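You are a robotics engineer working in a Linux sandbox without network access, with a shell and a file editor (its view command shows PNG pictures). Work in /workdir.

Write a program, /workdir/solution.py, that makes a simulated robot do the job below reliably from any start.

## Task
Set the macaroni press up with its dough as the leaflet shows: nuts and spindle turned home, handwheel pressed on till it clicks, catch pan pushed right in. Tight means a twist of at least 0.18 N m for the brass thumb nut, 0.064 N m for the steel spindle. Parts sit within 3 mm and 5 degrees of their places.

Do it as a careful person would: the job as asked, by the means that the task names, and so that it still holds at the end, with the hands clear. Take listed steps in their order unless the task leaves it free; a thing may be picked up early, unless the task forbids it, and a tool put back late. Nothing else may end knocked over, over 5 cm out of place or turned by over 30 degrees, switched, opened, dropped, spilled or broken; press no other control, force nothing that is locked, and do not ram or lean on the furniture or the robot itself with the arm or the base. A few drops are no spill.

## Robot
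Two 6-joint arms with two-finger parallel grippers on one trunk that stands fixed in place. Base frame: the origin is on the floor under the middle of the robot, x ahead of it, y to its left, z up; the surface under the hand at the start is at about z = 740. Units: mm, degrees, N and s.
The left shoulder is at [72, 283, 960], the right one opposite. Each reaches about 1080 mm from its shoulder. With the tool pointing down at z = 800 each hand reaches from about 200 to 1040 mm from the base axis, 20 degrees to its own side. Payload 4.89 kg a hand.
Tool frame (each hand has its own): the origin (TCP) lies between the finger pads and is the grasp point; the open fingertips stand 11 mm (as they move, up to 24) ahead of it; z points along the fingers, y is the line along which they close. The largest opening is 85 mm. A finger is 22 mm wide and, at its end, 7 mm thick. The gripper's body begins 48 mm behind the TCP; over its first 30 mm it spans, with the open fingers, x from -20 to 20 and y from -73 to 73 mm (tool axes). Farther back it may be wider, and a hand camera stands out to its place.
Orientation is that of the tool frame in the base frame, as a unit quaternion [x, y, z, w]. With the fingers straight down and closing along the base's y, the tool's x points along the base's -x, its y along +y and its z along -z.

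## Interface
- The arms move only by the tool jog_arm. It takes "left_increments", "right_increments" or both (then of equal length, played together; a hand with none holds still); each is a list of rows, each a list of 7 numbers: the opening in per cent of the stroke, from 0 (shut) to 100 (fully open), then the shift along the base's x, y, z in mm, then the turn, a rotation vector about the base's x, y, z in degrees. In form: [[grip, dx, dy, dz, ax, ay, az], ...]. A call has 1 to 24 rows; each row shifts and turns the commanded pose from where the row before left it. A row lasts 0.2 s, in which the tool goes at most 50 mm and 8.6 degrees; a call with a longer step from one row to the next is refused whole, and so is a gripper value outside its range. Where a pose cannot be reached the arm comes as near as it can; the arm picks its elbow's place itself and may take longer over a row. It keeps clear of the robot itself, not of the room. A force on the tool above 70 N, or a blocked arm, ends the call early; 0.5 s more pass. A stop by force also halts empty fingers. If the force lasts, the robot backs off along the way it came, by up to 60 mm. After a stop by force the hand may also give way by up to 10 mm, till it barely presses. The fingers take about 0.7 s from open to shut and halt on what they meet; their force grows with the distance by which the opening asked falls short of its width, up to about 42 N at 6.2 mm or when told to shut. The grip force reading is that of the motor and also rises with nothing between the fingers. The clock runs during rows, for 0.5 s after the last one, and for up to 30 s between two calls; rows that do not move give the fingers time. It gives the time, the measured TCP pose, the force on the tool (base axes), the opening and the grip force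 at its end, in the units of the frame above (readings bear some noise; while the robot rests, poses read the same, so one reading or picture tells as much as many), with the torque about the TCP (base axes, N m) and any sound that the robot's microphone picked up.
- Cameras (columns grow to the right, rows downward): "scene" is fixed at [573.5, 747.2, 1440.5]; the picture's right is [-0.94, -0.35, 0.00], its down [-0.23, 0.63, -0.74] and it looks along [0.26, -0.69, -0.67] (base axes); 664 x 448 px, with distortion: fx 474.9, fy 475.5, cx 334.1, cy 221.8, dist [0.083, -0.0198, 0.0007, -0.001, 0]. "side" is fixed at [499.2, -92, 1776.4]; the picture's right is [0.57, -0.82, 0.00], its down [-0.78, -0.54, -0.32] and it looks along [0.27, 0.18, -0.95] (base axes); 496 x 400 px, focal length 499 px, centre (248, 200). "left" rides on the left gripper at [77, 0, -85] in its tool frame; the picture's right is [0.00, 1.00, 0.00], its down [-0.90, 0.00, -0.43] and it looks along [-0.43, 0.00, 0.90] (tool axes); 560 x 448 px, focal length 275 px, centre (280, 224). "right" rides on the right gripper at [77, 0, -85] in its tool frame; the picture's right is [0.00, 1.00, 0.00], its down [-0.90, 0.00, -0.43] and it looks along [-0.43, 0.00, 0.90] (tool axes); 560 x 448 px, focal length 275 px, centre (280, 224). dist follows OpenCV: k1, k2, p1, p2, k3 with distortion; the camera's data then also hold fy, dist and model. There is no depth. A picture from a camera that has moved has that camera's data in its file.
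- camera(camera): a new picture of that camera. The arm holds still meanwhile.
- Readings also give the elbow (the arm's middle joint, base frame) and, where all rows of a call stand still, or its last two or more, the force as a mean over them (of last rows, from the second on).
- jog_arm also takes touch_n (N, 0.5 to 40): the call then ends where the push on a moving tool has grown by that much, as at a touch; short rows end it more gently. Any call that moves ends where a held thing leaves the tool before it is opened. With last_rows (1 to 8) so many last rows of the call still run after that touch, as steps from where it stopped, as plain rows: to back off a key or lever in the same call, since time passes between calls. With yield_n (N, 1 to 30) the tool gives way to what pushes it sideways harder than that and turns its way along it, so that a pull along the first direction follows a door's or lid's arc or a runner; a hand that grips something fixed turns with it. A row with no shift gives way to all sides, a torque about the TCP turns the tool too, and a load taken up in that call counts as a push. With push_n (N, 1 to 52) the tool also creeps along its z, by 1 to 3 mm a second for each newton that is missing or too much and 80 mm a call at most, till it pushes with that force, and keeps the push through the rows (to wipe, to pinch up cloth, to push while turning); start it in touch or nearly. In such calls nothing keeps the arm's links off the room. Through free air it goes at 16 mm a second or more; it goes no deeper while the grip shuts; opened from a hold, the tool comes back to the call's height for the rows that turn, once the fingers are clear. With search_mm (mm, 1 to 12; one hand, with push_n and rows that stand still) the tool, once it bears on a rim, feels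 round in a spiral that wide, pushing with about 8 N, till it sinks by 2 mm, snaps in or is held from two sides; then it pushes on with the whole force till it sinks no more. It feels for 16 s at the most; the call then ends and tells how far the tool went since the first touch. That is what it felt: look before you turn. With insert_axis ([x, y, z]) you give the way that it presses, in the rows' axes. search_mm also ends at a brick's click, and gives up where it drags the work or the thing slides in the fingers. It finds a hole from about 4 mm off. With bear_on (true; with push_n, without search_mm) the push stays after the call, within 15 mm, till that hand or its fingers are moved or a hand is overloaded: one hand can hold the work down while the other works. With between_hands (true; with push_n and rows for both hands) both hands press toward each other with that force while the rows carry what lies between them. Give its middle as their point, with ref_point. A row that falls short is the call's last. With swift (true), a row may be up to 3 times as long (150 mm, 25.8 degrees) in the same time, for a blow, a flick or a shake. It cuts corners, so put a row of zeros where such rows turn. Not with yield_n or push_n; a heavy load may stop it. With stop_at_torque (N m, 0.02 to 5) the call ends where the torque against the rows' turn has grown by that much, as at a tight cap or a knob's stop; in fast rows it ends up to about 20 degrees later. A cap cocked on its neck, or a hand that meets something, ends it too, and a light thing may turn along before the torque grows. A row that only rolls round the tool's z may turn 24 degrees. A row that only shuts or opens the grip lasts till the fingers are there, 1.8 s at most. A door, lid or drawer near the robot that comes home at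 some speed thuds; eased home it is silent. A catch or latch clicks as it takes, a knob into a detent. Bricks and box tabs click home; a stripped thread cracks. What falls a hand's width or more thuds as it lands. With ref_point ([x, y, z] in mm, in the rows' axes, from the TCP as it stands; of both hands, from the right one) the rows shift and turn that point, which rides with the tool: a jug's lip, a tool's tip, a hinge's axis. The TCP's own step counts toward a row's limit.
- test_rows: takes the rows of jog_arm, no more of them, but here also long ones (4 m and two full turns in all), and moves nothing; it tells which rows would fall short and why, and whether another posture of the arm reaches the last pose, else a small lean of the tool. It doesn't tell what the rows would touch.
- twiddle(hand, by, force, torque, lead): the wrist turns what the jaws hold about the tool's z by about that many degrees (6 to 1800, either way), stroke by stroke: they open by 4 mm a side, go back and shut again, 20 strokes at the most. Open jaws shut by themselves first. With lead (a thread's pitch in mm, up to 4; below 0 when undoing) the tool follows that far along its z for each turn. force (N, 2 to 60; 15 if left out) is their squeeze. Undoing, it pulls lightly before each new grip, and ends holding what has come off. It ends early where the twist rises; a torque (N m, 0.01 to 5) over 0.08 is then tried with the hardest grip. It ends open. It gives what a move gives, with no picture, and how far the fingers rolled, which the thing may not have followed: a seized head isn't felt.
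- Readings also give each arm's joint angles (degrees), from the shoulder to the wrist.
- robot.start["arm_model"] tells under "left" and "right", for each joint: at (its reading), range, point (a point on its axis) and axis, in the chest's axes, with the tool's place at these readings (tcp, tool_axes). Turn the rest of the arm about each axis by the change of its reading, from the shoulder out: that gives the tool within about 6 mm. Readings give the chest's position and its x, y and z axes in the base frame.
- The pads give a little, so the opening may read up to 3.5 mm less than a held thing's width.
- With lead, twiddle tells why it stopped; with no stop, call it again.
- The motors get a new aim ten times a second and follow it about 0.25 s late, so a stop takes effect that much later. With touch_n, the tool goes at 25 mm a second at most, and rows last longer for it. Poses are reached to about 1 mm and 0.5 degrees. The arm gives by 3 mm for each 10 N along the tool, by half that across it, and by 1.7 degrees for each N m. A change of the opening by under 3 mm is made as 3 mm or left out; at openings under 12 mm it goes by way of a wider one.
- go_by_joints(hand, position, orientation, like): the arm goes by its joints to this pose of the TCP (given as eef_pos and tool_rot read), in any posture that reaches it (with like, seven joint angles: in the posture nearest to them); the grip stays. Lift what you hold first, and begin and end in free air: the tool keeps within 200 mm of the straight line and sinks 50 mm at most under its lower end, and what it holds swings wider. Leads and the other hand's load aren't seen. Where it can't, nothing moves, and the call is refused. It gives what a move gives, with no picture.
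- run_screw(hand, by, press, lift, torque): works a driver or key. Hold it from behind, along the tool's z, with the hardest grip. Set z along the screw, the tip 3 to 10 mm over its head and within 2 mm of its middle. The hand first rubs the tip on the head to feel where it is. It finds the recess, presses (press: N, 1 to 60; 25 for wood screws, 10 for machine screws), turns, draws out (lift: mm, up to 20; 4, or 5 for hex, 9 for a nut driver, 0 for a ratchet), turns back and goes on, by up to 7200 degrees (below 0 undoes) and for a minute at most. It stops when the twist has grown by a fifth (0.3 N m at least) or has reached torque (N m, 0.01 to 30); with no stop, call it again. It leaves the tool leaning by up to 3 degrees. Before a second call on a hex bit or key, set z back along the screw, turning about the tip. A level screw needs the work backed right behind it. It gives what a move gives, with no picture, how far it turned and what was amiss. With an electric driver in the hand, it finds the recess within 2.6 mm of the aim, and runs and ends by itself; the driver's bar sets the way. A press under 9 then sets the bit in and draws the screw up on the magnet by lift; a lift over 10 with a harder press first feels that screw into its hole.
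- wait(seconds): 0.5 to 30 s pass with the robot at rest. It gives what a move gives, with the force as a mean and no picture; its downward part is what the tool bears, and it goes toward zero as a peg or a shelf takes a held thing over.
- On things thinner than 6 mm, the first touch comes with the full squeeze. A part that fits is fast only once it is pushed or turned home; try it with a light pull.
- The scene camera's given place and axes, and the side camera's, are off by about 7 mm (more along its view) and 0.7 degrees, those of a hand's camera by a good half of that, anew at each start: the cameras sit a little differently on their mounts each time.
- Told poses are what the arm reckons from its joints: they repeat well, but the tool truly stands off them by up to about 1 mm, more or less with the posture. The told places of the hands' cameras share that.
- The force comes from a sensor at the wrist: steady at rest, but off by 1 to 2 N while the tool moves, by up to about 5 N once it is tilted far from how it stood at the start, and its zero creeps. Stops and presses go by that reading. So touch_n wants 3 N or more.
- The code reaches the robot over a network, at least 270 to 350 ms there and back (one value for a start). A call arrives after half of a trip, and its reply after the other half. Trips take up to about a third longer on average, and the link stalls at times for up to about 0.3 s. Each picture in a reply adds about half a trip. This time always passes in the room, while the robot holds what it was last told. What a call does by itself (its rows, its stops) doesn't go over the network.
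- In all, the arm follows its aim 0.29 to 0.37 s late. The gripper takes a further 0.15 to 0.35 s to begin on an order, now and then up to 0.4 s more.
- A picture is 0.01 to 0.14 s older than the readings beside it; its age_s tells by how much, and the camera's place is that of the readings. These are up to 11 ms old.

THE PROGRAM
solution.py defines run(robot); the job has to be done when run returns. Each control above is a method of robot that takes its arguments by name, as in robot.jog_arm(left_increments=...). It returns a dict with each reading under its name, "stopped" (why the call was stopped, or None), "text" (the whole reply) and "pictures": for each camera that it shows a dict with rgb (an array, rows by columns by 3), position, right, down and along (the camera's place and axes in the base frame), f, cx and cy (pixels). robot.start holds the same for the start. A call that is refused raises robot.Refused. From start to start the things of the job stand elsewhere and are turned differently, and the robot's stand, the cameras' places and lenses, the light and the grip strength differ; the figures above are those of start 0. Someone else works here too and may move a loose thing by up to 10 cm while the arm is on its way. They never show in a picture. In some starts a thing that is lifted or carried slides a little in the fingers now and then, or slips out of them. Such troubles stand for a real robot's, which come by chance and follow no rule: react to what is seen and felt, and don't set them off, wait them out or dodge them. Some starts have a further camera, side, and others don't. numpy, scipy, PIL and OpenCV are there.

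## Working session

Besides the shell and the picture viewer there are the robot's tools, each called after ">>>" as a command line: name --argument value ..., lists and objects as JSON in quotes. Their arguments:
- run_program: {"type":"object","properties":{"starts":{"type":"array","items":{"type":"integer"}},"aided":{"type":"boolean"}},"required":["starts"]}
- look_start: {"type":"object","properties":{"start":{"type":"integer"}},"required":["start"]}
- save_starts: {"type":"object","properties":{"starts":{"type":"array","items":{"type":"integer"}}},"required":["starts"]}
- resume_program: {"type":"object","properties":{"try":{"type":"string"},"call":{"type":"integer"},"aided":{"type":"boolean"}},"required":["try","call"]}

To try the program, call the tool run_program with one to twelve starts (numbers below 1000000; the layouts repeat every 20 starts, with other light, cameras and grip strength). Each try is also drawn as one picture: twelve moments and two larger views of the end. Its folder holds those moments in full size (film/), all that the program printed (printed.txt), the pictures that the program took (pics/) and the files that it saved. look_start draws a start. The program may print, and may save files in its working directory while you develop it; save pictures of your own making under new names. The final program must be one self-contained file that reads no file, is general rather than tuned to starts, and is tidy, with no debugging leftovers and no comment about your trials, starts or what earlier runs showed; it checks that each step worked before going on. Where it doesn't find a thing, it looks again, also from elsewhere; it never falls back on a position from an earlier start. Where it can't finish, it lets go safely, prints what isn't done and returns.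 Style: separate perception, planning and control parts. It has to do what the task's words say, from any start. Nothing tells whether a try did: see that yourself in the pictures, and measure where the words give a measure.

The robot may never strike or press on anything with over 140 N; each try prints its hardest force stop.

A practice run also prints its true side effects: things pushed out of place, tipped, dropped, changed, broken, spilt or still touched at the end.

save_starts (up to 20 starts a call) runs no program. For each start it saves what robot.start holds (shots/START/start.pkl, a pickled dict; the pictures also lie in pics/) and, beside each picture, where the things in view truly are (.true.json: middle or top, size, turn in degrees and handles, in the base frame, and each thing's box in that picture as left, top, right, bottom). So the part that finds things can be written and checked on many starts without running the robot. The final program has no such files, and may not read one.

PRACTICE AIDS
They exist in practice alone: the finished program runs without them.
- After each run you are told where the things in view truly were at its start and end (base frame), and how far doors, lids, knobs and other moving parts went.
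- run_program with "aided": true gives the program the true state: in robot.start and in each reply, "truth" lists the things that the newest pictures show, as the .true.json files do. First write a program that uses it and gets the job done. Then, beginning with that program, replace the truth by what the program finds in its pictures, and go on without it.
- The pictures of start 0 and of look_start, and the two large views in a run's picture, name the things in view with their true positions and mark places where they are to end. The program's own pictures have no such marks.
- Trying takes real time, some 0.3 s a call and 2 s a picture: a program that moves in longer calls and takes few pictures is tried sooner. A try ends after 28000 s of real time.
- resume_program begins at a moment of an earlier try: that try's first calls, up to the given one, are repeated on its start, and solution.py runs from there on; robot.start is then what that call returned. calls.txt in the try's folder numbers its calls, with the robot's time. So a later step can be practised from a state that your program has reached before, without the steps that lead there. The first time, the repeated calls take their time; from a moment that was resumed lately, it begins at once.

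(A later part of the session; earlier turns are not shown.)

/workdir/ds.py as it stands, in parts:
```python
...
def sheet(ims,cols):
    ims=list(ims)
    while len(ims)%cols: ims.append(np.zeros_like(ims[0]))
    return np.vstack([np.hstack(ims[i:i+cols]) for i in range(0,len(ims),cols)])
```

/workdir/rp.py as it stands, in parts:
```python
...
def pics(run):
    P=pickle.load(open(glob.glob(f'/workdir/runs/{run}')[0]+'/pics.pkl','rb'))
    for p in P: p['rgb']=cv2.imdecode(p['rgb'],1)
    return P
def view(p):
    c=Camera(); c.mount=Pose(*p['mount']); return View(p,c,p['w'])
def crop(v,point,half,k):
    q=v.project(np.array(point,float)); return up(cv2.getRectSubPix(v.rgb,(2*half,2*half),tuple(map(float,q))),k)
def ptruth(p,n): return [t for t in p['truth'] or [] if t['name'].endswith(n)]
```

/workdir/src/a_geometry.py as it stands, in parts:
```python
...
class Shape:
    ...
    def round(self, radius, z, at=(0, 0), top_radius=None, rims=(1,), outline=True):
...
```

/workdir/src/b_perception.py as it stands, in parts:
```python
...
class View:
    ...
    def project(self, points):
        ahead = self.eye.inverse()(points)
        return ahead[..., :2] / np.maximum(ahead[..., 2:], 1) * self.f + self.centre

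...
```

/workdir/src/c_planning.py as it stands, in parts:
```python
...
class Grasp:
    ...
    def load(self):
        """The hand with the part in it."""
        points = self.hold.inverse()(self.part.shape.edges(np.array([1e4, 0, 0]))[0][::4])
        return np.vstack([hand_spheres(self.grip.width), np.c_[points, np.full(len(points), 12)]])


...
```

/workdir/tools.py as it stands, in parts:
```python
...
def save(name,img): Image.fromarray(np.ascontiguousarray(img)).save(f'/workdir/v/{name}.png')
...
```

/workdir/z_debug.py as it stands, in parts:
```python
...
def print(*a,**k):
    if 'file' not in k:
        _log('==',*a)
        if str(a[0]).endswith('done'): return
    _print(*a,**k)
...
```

```bash
cd /workdir && cat rp.py ds.py dev.py t52.py ed.py lg.sh build.sh; ls runs | tail -12; grep -h "recognise spindle" runs/027*/log.txt | wc -l; for d in runs/027*; do echo $d; grep -E "(recognise|search) spindle|(RESULT|DROP) spindle" $d/log.txt | cut -c1-170 | head -14; done
```

```text
from dev import *
def pics(run):
    P=pickle.load(open(glob.glob(f'/workdir/runs/{run}')[0]+'/pics.pkl','rb'))
    for p in P: p['rgb']=cv2.imdecode(p['rgb'],1)
    return P
def view(p):
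    c=Camera(); c.mount=Pose(*p['mount']); return View(p,c,p['w'])
def crop(v,point,half,k):
    q=v.project(np.array(point,float)); return up(cv2.getRectSubPix(v.rgb,(2*half,2*half),tuple(map(float,q))),k)
def ptruth(p,n): return [t for t in p['truth'] or [] if t['name'].endswith(n)]
import pickle, glob, numpy as np, cv2
from tools import save, up
RUNS={int(p.split('start')[1]):p for p in sorted(glob.glob('/workdir/runs/01[01]_start*')) if glob.glob(p+'/ex.pkl')}
def ld(s): return pickle.load(open(RUNS[s]+'/ex.pkl','rb'))
def sheet(ims,cols):
    ims=list(ims)
    while len(ims)%cols: ims.append(np.zeros_like(ims[0]))
    return np.vstack([np.hstack(ims[i:i+cols]) for i in range(0,len(ims),cols)])
import glob
for f in sorted(glob.glob('/workdir/src/[a-z]_*.py')): exec(compile(open(f).read(),f,'exec'))
from ds import *
np.set_printoptions(precision=2,suppress=True,linewidth=170)
def tru(d,n,key='start'):
    return [t for t in d[key]['truth'] if t['name'].endswith(n)]
def stand_true(d):
    t=tru(d,'stand')[0]; R=turn(UP*t['yaw']); return Pose(np.r_[t['centre'][:2],TABLE]+20*R[:,1],R)
def draw(view,items,k=3,crop=None,pad=15,size=None):
    im=up(view.rgb,k).copy(); allp=[]
    for shape,pose in items:
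        P,px,n=expected_edges(view,shape,pose); allp.append(px)
        for q in px: cv2.circle(im,tuple(((q+0.5)*k*4-2).astype(int)),3,(0,255,255),-1,cv2.LINE_AA,2)
    if size:
        a=np.vstack(allp); c=(a.min(0)+a.max(0))/2*k if len(a) else np.array([280,224])*k
        return cv2.getRectSubPix(im,(size,size),tuple(map(float,c)))
    return im
CAL=pickle.load(open('/workdir/cal.pkl','rb'))
def camera_of(s,side):
    c=Camera(); c.mount=Pose(*CAL[s,side][:2]); return c
def stand_of(s,side): return Pose(*CAL[s,side][2:])
SIDE=dict(die='left',barrel='left',dough='left',plunger='left',pan='left',bridge='right',nut0='right',nut1='right',spindle='right',handwheel='right')
def true_of(d,n,key='start'):
    t=tru(d,n.rstrip('01'),key); return t[int(n[-1])] if n.startswith('nut') else t[0]
import re,sys,numpy as np
n=0
for l in open('/tmp/rec.txt'):
    m=re.match(r'(\d\d\d) *([\d.]+) recognise (\w+) \[(\d+), \d+\] (None|([\d.]+) ev(\d+) t(\d+) \[(.*?)\]) (\[.*\])',l)
    if m[3]=='spindle': continue
    n+=1; T=eval(m[10])
    if m[5]=='None': print(l[:120].rstrip()); continue
    p=np.array(m[9].split(),float); t=min(T,key=lambda t:np.linalg.norm(p-t[:3]),default=None)
    if t is None or np.linalg.norm(p-t[:3])>(4 if m[3]!='pan' else 22) or abs(int(m[8])-t[4])>6: print(l[:130].rstrip())
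print(n)
def edit(p,pairs):
    s=open(p).read()
    for a,b in pairs:
        assert s.count(a)==1,(p,s.count(a),a[:70])
        s=s.replace(a,b)
    open(p,'w').write(s)
def between(p,start,end,new):
    s=open(p).read(); a=s.index(start); b=s.index(end,a) if end else len(s)
    open(p,'w').write(s[:a]+new+s[b:])
A,B,C,D='src/a_geometry.py','src/b_perception.py','src/c_planning.py','src/d_control.py'
#!/bin/bash
# lg.sh run from to [pattern to drop]
awk -v a=$2 -v b=$3 '$1+0>=a && $1+0<=b' runs/$1/log.txt | grep -v -E "${4:-XXXX}" | sed -e 's/stopped in row/ROW/; s/(right hand)//; s/(left hand)//; s/  */ /g; s/; the commanded.*//; s/the force on the tool changed by.*/TOUCH/; s/the torque grew.*/TORQUE/' | cut -c1-${W:-170}
#!/bin/bash
cd /workdir; cat src/[a-z]_*.py > solution.py
[ "$1" = final ] || cat z_debug.py >> solution.py
[ -n "$2" ] && cat $2 >> solution.py
python -m py_compile solution.py && echo built $(wc -l < solution.py)
026_start113
026_start117
026_start118
026_start119
027_start120
027_start122
027_start125
027_start126
027_start129
027_start131
027_start132
027_start134
192
runs/027_start120
  32.4  search spindle [4, 5, 6] ['0.61 [ 816.8 -258.8  748.7] y37 t3.5', '0.42 [740.3 -16.1 799.5] y30 t4.4', '0.38 [ 757.  -488.1  754.5] y-8 t7.3']
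 359.5  recognise spindle [45, 46] 0.63 ev108 t0 [ 811.9 -259.5  792.5] [(811, -260, 792, -88, 0)]
 373.7 RESULT spindle 0 22s [(811, -260, 837, -88, 0)]
 381.4 DROP spindle [ 811.8 -259.6 1031.1] y-177 t150.0
 395.3  recognise spindle [49, 50] None [(803, -185, 758, 11, 86)]
 395.3  recognise spindle [49, 50] 0.47 ev49 t82 [ 804.9 -183.4  753.8] [(803, -185, 758, 11, 86)]
 403.6  recognise spindle [51, 52] 0.52 ev70 t91 [ 804.7 -185.4  758.3] [(803, -185, 758, 11, 86)]
 459.2  recognise spindle [55, 56] None [(798, -315, 753, -2, 95)]
 459.2  recognise spindle [55, 56] None [(798, -315, 753, -2, 95)]
 490.8  search spindle [57, 58, 59, 60, 61, 62, 63] ['0.44 [ 803.1 -273.   745.5] y-6 t86.3', '0.41 [1056.2   20.7  741.6] y-94 t89.4', '0.40 [ 758.1 -539.5  754.2] y-175
 510.8  recognise spindle [64, 65] 0.53 ev74 t84 [ 805.4 -317.7  746.2] [(798, -315, 753, -2, 95)]
 557.4  recognise spindle [68, 69] 0.61 ev102 t8 [ 801.6 -265.7  792.1] [(799, -267, 792, 119, 12)]
 594.8  recognise spindle [72, 73] 0.62 ev104 t0 [ 791.3 -268.8  792.5] [(791, -269, 792, 90, 0)]
 609.2 RESULT spindle 1 223s [(791, -269, 837, 91, 1)]
runs/027_start122
  33.3  search spindle [4, 5, 6] ['0.70 [ 764.2 -413.1  748.1] y26 t2.5', '0.43 [ 696.  -633.4  754.3] y47 t3.3', '0.41 [ 700.3 -665.4  742.2] y39 t7.3']
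  87.4  recognise spindle [13, 14] 0.68 ev127 t0 [ 759.8 -413.   792.6] [(759, -413, 792, -89, 0)]
 102.3 RESULT spindle 0 35s [(759, -413, 838, -88, 0)]
 108.7 DROP spindle [ 759.8 -413.   990.5] y-178 t167.6
 127.0  recognise spindle [17, 18] 0.60 ev106 t82 [ 764.3 -482.6  755.8] [(763, -483, 754, -11, 79)]
 134.3  recognise spindle [19, 20] 0.54 ev80 t81 [ 769.9 -483.3  749.9] [(763, -483, 754, -11, 79)]
 192.3  recognise spindle [23, 24] 0.44 ev39 t83 [ 800.6 -394.4  757.1] [(801, -429, 755, -163, 96)]
 199.6  recognise spindle [25, 26] 0.44 ev39 t81 [ 789.8 -409.4  748.8] [(801, -429, 755, -163, 96)]
 233.9  recognise spindle [28, 29] None [(802, -429, 754, 170, 96)]
 233.9  recognise spindle [28, 29] 0.69 ev137 t93 [ 804.2 -428.8  752.2] [(802, -429, 754, 170, 96)]
 274.7  recognise spindle [32, 33] None [(800, -417, 755, -146, 98)]
 274.7  recognise spindle [32, 33] 0.52 ev71 t93 [ 803.5 -416.7  750.2] [(800, -417, 755, -146, 98)]
 282.5  recognise spindle [34, 35] 0.44 ev39 t74 [ 802.5 -414.9  754.9] [(800, -417, 755, -146, 98)]
 316.9  search spindle [37, 38, 39] ['0.51 [ 786.9 -371.7  742.1] y1 t75.3', '0.46 [ 621.6 -626.9  746.9] y43 t3.0', '0.39 [ 632.3 -656.9  751.4] y25 t3.6']
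runs/027_start125
  33.0  search spindle [4, 5, 6] ['0.69 [ 719.8 -279.   748.6] y24 t1.8', '0.40 [ 587.7 -514.5  740. ] y15 t1.2', '0.36 [ 579.3 -540.9  749.8] y26 t2.5']
  86.3  recognise spindle [13, 14] 0.63 ev110 t0 [ 717.  -278.3  792.5] [(718, -279, 792, -94, 0)]
 100.7 RESULT spindle 0 33s [(718, -280, 838, -94, 0)]
 108.0 DROP spindle [ 717.3 -278.4  983.6] y-179 t130.8
 127.2  recognise spindle [17, 18] None [(612, -307, 756, 146, 97)]
 127.2  recognise spindle [17, 18] None [(612, -307, 756, 146, 97)]
 159.6  search spindle [19, 20, 21, 22, 23, 24, 25] ['0.43 [974.2  29.8 742.9] y-93 t87.6', '0.40 [ 663.1 -427.8  753. ] y1 t83.2', '0.40 [ 652.3 -452.8  756.2] y-16 t78.
 187.9  recognise spindle [26, 27] None [(612, -307, 756, 146, 97)]
 187.9  recognise spindle [26, 27] 0.46 ev24 t0 [1010.7   88.6  783.5] [(612, -307, 756, 146, 97)]
 198.9  recognise spindle [28, 29] 0.51 ev28 t172 [1064.9  111.9  780.2] [(612, -307, 756, 146, 97)]
 207.0  recognise spindle [30, 31] None [(612, -307, 756, 146, 97)]
 207.0  recognise spindle [30, 31] 0.56 ev37 t81 [1235.8  227.2  748.4] [(612, -307, 756, 146, 97)]
 227.5  search spindle [32, 33, 34] ['0.32 [664.5 341.9 740.4] y-13 t3.6', '0.30 [543.7 532.  740.9] y46 t1.9', '0.27 [756.8 230.9 746.6] y5 t0.5']
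 246.1  recognise spindle [35, 36] None [(612, -307, 756, 146, 97)]
runs/027_start126
  33.5  search spindle [4, 5, 6] ['0.60 [ 726.9 -400.2  748.6] y44 t2.9', '0.38 [ 582.1 -659.7  748.5] y20 t3.0', '0.37 [ 571.4 -157.1  802. ] y2 t1.6']
 485.2  search spindle [52, 53, 54] ['0.45 [779.1  55.5 748.9] y41 t12.4', '0.36 [981.6 204.3 746.7] y19 t0.7', '0.33 [748.9  77.3 749.2] y-1 t4.2']
 543.5  search spindle [59, 60, 61] ['0.43 [766.5  66.4 742.1] y6 t7.2', '0.40 [980.3 203.8 746. ] y27 t2.4', '0.28 [ 561.2 -126.   805.2] y28 t4.6']
 604.1  search spindle [66, 67, 68] ['0.46 [768.6  67.7 746.8] y2 t8.7', '0.38 [981.7 203.6 750.5] y21 t3.1', '0.33 [749.   77.2 735.1] y22 t5.2']
 665.5  search spindle [73, 74, 75] ['0.46 [768.6  67.6 747.8] y4 t8.6', '0.32 [748.7  78.6 748.3] y32 t5.3', '0.30 [777.7  44.  754.3] y25 t6.2']
 726.1  search spindle [80, 81, 82] ['0.48 [769.3  66.8 748.3] y6 t8.4', '0.34 [754.3  73.  734.9] y32 t1.5', '0.29 [947.5 322.2 743.7] y-2 t7.8']
 787.9  search spindle [87, 88, 89] ['0.43 [772.   65.5 748.1] y6 t8.7', '0.37 [981.4 203.9 747.2] y25 t0.9', '0.32 [749.   79.3 746.7] y33 t5.8']
 847.9  search spindle [94, 95, 96] ['0.47 [769.   67.2 747.3] y3 t8.8', '0.38 [982.3 203.7 745.5] y22 t1.0', '0.35 [753.4  74.2 733. ] y3 t2.8']
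runs/027_start129
  33.1  search spindle [4, 5, 6] ['0.73 [ 727.9 -272.5  749.1] y34 t3.3', '0.40 [ 651.9 -505.4  737.9] y-4 t1.3', '0.38 [ 590.9 -521.5  739.8] y14 t0.8']
 706.3  search spindle [77, 78, 79] ['0.32 [662.5  86.7 808.6] y13 t8.6', '0.31 [680.   34.7 805.7] y3 t3.8', '0.31 [678.8  58.2 758. ] y35 t3.7']
 778.7  recognise spindle [85, 86] 0.68 ev130 t0 [ 723.3 -272.1  792.5] [(723, -273, 792, -87, 0)]
 793.6 RESULT spindle 0 28s [(723, -273, 838, -87, 0)]
 801.0 DROP spindle [ 722.9 -272.1 1020.6] y-177 t172.6
 820.3  recognise spindle [89, 90] 0.64 ev124 t86 [ 690.5 -279.7  757.9] [(690, -281, 758, -145, 86)]
 828.0  recognise spindle [91, 92] 0.58 ev98 t87 [ 688.4 -281.   757.7] [(690, -281, 758, -145, 86)]
 868.9  recognise spindle [95, 96] 0.67 ev124 t0 [ 723.9 -269.8  792.6] [(724, -271, 792, -52, 0)]
 884.4 RESULT spindle 1 73s [(724, -271, 837, -52, 0)]
 891.5 DROP spindle [ 723.3 -269.9  991.3] y164 t144.7
runs/027_start131
  32.0  search spindle [4, 5, 6] ['0.68 [ 770.4 -318.4  750. ] y16 t3.9', '0.46 [751.4 -52.3 808.4] y-8 t0.5', '0.40 [ 692.3 -560.7  738.5] y-17 t2.9']
 214.2  search spindle [27, 28, 29] ['0.41 [969.3  61.9 751.7] y-1 t6.3', '0.39 [609.  -44.4 807. ] y14 t0.9', '0.35 [806.2 495.4 731.4] y45 t3.9']
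 444.1  recognise spindle [51, 52] 0.64 ev112 t0 [ 765.3 -317.9  792.5] [(765, -317, 792, -93, 0)]
 458.5 RESULT spindle 0 22s [(764, -317, 837, -93, 0)]
 464.3 DROP spindle [ 765.5 -318.1  996.5] y177 t178.7
 482.7  recognise spindle [55, 56] 0.47 ev49 t78 [ 759.7 -388.4  759.2] [(761, -394, 750, -31, 84)]
 490.2  recognise spindle [57, 58] 0.56 ev86 t91 [ 761.1 -395.9  754.5] [(761, -394, 750, -31, 84)]
 537.6  recognise spindle [61, 62] None [(752, -357, 766, 64, 122)]
 537.6  recognise spindle [61, 62] None [(752, -357, 766, 64, 122)]
 555.7  search spindle [63, 64, 65] ['0.47 [752.  -51.2 806.2] y-7 t0.8', '0.40 [ 692.7 -560.9  739.6] y-18 t2.7', '0.39 [ 638.9 -570.1  746.2] y44 t3.0']
 575.2  recognise spindle [66, 67] None [(752, -357, 766, 64, 122)]
 575.2  recognise spindle [66, 67] 0.46 ev45 t86 [856.5   4.9 759.8] [(752, -357, 766, 64, 122)]
 584.8  recognise spindle [68, 69] None [(752, -357, 766, 64, 122)]
 584.8  recognise spindle [68, 69] None [(752, -357, 766, 64, 122)]
runs/027_start132
  34.6  search spindle [4, 5, 6] ['0.60 [ 767.1 -324.2  748.6] y32 t3.3', '0.43 [ 583.9 -534.2  748.6] y40 t4.5', '0.40 [ 694.5 -559.9  739.1] y-15 t1.3']
 686.6  recognise spindle [80, 81] 0.60 ev98 t0 [ 762.8 -324.9  792.4] [(763, -325, 792, -91, 0)]
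 701.3 RESULT spindle 0 23s [(762, -325, 838, -91, 0)]
 708.9 DROP spindle [ 762.6 -324.7 1036.8] y180 t138.1
 723.3  recognise spindle [84, 85] 0.45 ev40 t86 [ 773.  -321.2  755.3] [(763, -324, 785, 178, 90)]
 731.0  recognise spindle [86, 87] 0.49 ev58 t83 [ 771.3 -322.4  755.2] [(763, -324, 785, 178, 90)]
 761.0  recognise spindle [89, 90] 0.46 ev46 t83 [ 771.7 -322.   754.5] [(763, -324, 785, 178, 90)]
 794.8  search spindle [92, 93, 94] ['0.40 [ 700.7 -504.   748.6] y32 t2.4', '0.39 [ 713.5 -532.3  738.8] y16 t2.6', '0.37 [590.5 -61.2 806.7] y38 t3.4']
 814.5  recognise spindle [95, 96] 0.48 ev54 t83 [ 771.8 -322.2  753.8] [(763, -324, 785, 178, 90)]
 843.9  recognise spindle [98, 99] 0.47 ev52 t82 [ 771.9 -322.3  754.6] [(763, -324, 785, 178, 90)]
 876.4  search spindle [101, 102, 103] ['0.38 [ 700.9 -503.9  746.2] y30 t1.7', '0.38 [ 772.2 -278.2  760.1] y-5 t88.1', '0.38 [ 713.6 -532.1  739.3] y37 t5.7']
 896.1  recognise spindle [104, 105] 0.51 ev69 t83 [ 771.7 -322.4  753.6] [(763, -324, 785, 178, 90)]
 923.3  recognise spindle [107, 108] 0.50 ev62 t83 [ 771.8 -322.   754.9] [(763, -324, 785, 178, 90)]
 955.7  search spindle [110, 111, 112] ['0.42 [ 582.8 -535.8  738.5] y47 t2.8', '0.40 [ 700.8 -503.5  748.2] y30 t1.9', '0.39 [ 713.6 -531.1  741. ] y37 t6.2']
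runs/027_start134
  32.1  search spindle [4, 5, 6] ['0.58 [ 775.7 -214.6  748.9] y34 t4.5', '0.38 [ 693.4 -431.6  746.5] y28 t3.8', '0.38 [725.9  75.9 803.2] y4 t3.8']
 811.1  recognise spindle [90, 91] 0.52 ev68 t0 [ 769.3 -214.7  792.5] [(770, -215, 792, -90, 0)]
 825.6 RESULT spindle 0 22s [(770, -215, 837, -90, 0)]
 831.8 DROP spindle [ 769.3 -215.2  967. ] y180 t163.6
 850.4  recognise spindle [94, 95] None [(741, -165, 758, -132, 86)]
 850.4  recognise spindle [94, 95] None [(741, -165, 758, -132, 86)]
 882.2  search spindle [96, 97, 98, 99, 100, 101, 102] ['0.47 [ 773.5 -192.1  757.3] y-134 t87.1', '0.36 [871.   66.6 748.2] y95 t92.5', '0.36 [ 639.  -401.9  758.9] y26 
 904.4  recognise spindle [103, 104] None [(741, -165, 758, -132, 86)]
 904.4  recognise spindle [103, 104] None [(741, -165, 758, -132, 86)]
 923.0  search spindle [105, 106, 107] ['0.39 [714.8  70.1 811.7] y22 t1.2', '0.37 [ 693.  -431.   745.1] y30 t2.9', '0.35 [ 694.  -460.9  738. ] y-13 t4.7']
 957.6  search spindle [108, 109, 110, 111, 112, 113, 114] ['0.46 [ 773.6 -191.9  757.2] y141 t87.3', '0.36 [867.1  69.6 745.2] y93 t91.7', '0.35 [865.7 153.3 750.9] y-17
 979.9  recognise spindle [115, 116] None [(741, -165, 758, -132, 86)]
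 979.9  recognise spindle [115, 116] None [(741, -165, 758, -132, 86)]
1012.3  search spindle [117, 118, 119, 120, 121, 122, 123] ['0.45 [ 774.7 -190.9  754.7] y145 t85.6', '0.35 [870.2  66.2 747.4] y92 t89.4', '0.34 [866.8 152.  749.4] y-22
```

```bash
cd /workdir && cat > t53.py <<'EOF'
from rp import *
import re
cases=[]; surveys=[]
for d in sorted(glob.glob('runs/027*')):
    P=pics(d.split('/')[1]); seen=set(); last=None
    for l in open(d+'/log.txt'):
        m=re.match(r' *[\d.]+ +(recognise|search) spindle (\[[\d, ]+\])',l)
        if not m: continue
        idx=tuple(eval(m[2]))
        if idx in seen: continue
        seen.add(idx)
        T=[t for i in idx for t in ptruth(P[i],'spindle')]
        if not T: continue
        t=T[0]
        (cases if m[1]=='recognise' else surveys).append((d[-3:],idx,[P[i] for i in idx],t))
pickle.dump((cases,surveys),open('/tmp/spin.pkl','wb'))
print(len(cases),len(surveys)); print(cases[1][3])
ims=[];done=set()
for s,idx,ps,t in cases:
    key=(s,*np.round(np.array(t['centre'])/4))
    v=view(ps[0]); d=np.linalg.norm((v.tool.p-t['centre'])[:2])
    if t['tilt']<30 or key in done or d>45: continue
    done.add(key); print(s,idx,np.round(t['centre']),t['yaw'],t['tilt'],round(d))
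    ims+=[crop(view(p),t['centre'],80,2) for p in ps]
save('sp',sheet(ims,6))
EOF
python t53.py
```

```text
125 97
{'name': 'steel spindle', 'centre': [803.0, -185.0, 758.0], 'size': [21.0, 24.0, 87.0], 'yaw': 11.0, 'tilt': 86, 'foot_top_z': [739.0, 777.0]}
120 (51, 52) [ 803. -185.  758.] 11.0 86 3
120 (64, 65) [ 798. -315.  753.] -2.0 95 5
120 (172, 173) [ 797. -344.  749.] 44.0 86 5
122 (19, 20) [ 763. -483.  754.] -11.0 79 1
122 (23, 24) [ 801. -429.  755.] -163.0 96 44
122 (28, 29) [ 802. -429.  754.] 170.0 96 22
122 (32, 33) [ 800. -417.  755.] -146.0 98 41
122 (40, 41) [ 795. -409.  755.] -149.0 98 5
122 (43, 44) [ 797. -406.  754.] -145.0 97 2
122 (58, 59) [ 791. -404.  755.] -129.0 99 1
122 (64, 65) [ 815. -445.  749.] -1.0 86 32
122 (72, 73) [ 766. -462.  753.] 123.0 95 1
122 (78, 79) [ 768. -465.  749.] 87.0 86 30
122 (85, 86) [ 799. -363.  754.] -31.0 97 12
122 (93, 94) [ 803. -340.  749.] -177.0 85 15
125 (77, 78) [ 612. -307.  756.] 146.0 97 1
125 (83, 84) [ 626. -407.  749.] -180.0 86 35
129 (89, 90) [ 690. -281.  758.] -145.0 86 33
131 (57, 58) [ 761. -394.  750.] -31.0 84 6
131 (61, 62) [ 752. -357.  766.] 64.0 122 41
132 (84, 85) [ 763. -324.  785.] 178.0 90 0
132 (128, 129) [ 750. -321.  785.] 13.0 78 13
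134 (103, 104) [ 741. -165.  758.] -132.0 86 3
```

View /workdir/v/sp.png

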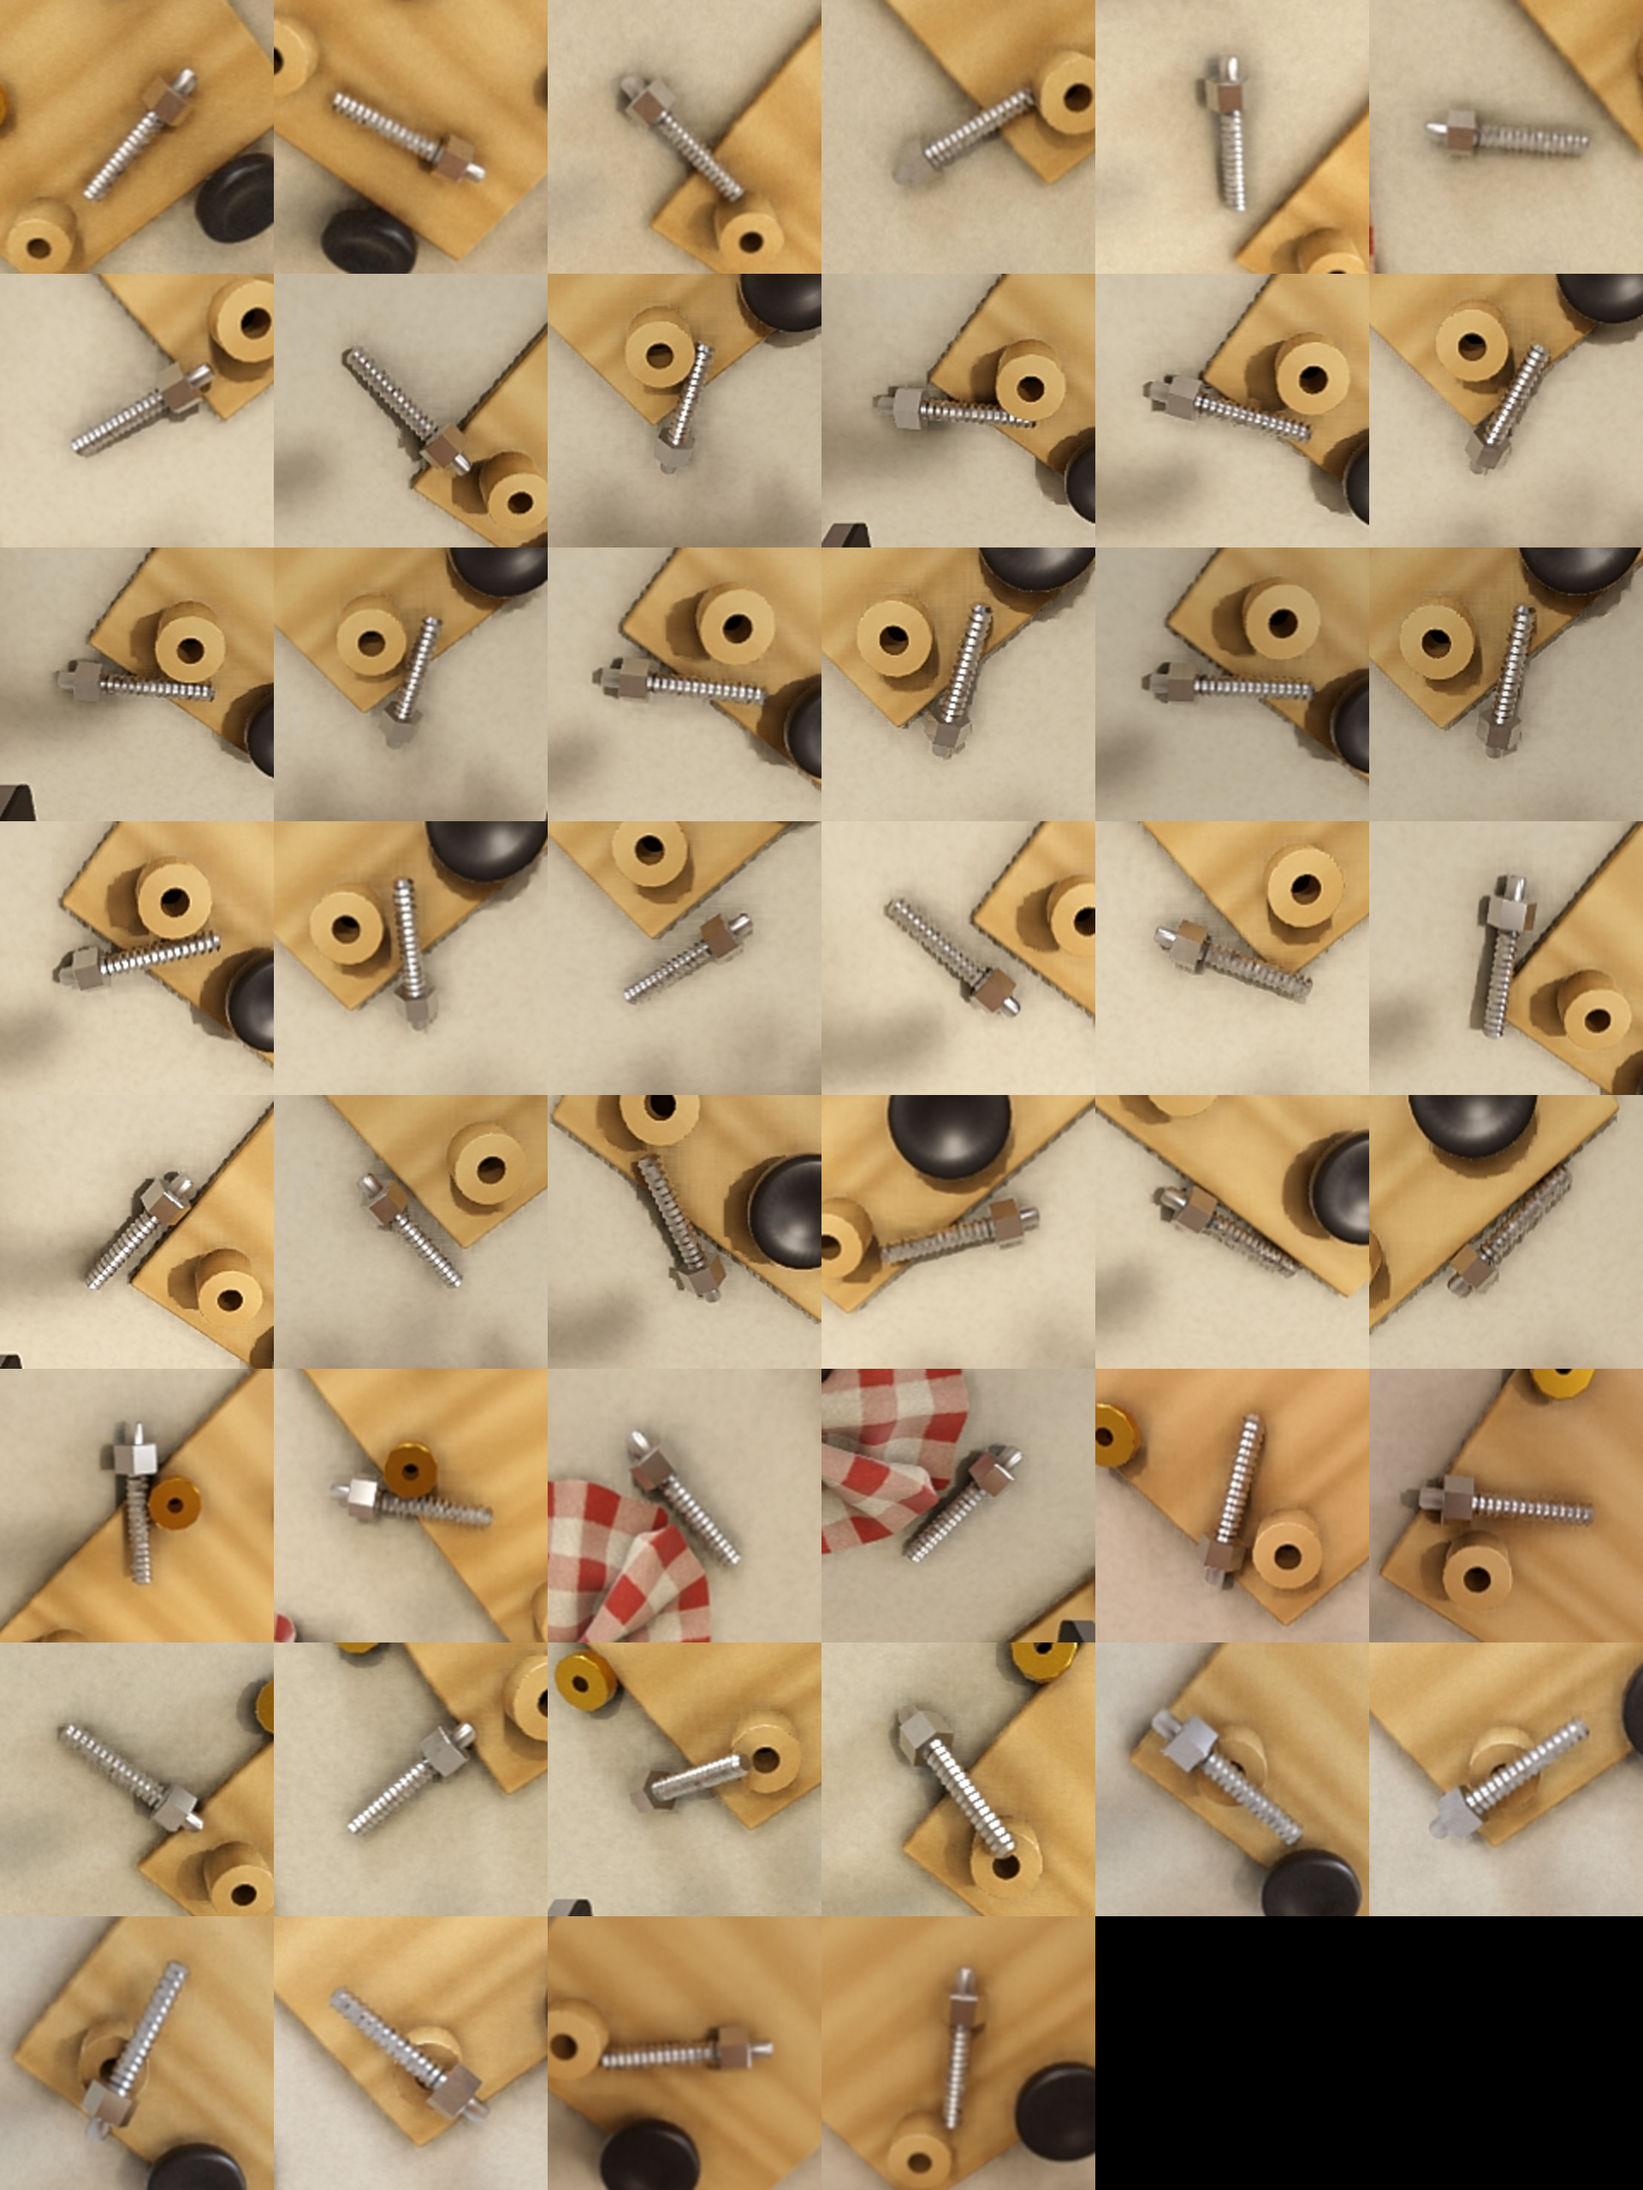

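```bash
cd /workdir && cat > t54.py <<'EOF'
from rp import *
cases,surveys=pickle.load(open('/tmp/spin.pkl','rb'))
def maps(v,s):
    du, dv = (cv2.Sobel(v.image, cv2.CV_32F, *order, scale=1 / 8) for order in ((1, 0), (0, 1)))
    uu, vv, uv = (cv2.GaussianBlur(p.sum(2), (0, 0), s) for p in (du * du, dv * dv, du * dv))
    lam=(uu+vv)/2-np.hypot((uu-vv)/2,uv)
    return np.sqrt(np.maximum(lam,0))
ims=[];done=set()
for group in cases,surveys:
  for s,idx,ps,t in group:
    if t['tilt']<30 or (s,group is cases) in done: continue
    v=min((view(p) for p in ps),key=lambda v:np.linalg.norm(v.project(np.array(t['centre']))-[280,190]))
    if np.linalg.norm(v.project(np.array(t['centre']))-[280,190])>140: continue
    done.add((s,group is cases))
    q=tuple(map(float,v.project(np.array(t['centre']))))
    ims.append(up(cv2.getRectSubPix(v.rgb,(150,150),q),2))
    m=maps(v,1.8); ims.append(up(cv2.getRectSubPix(np.repeat(np.clip(m*255/12,0,255)[...,None],3,2).astype(np.uint8),(150,150),q),2))
save('sp',sheet(ims,6))
EOF
python t54.py
```

```text
(no output)
```

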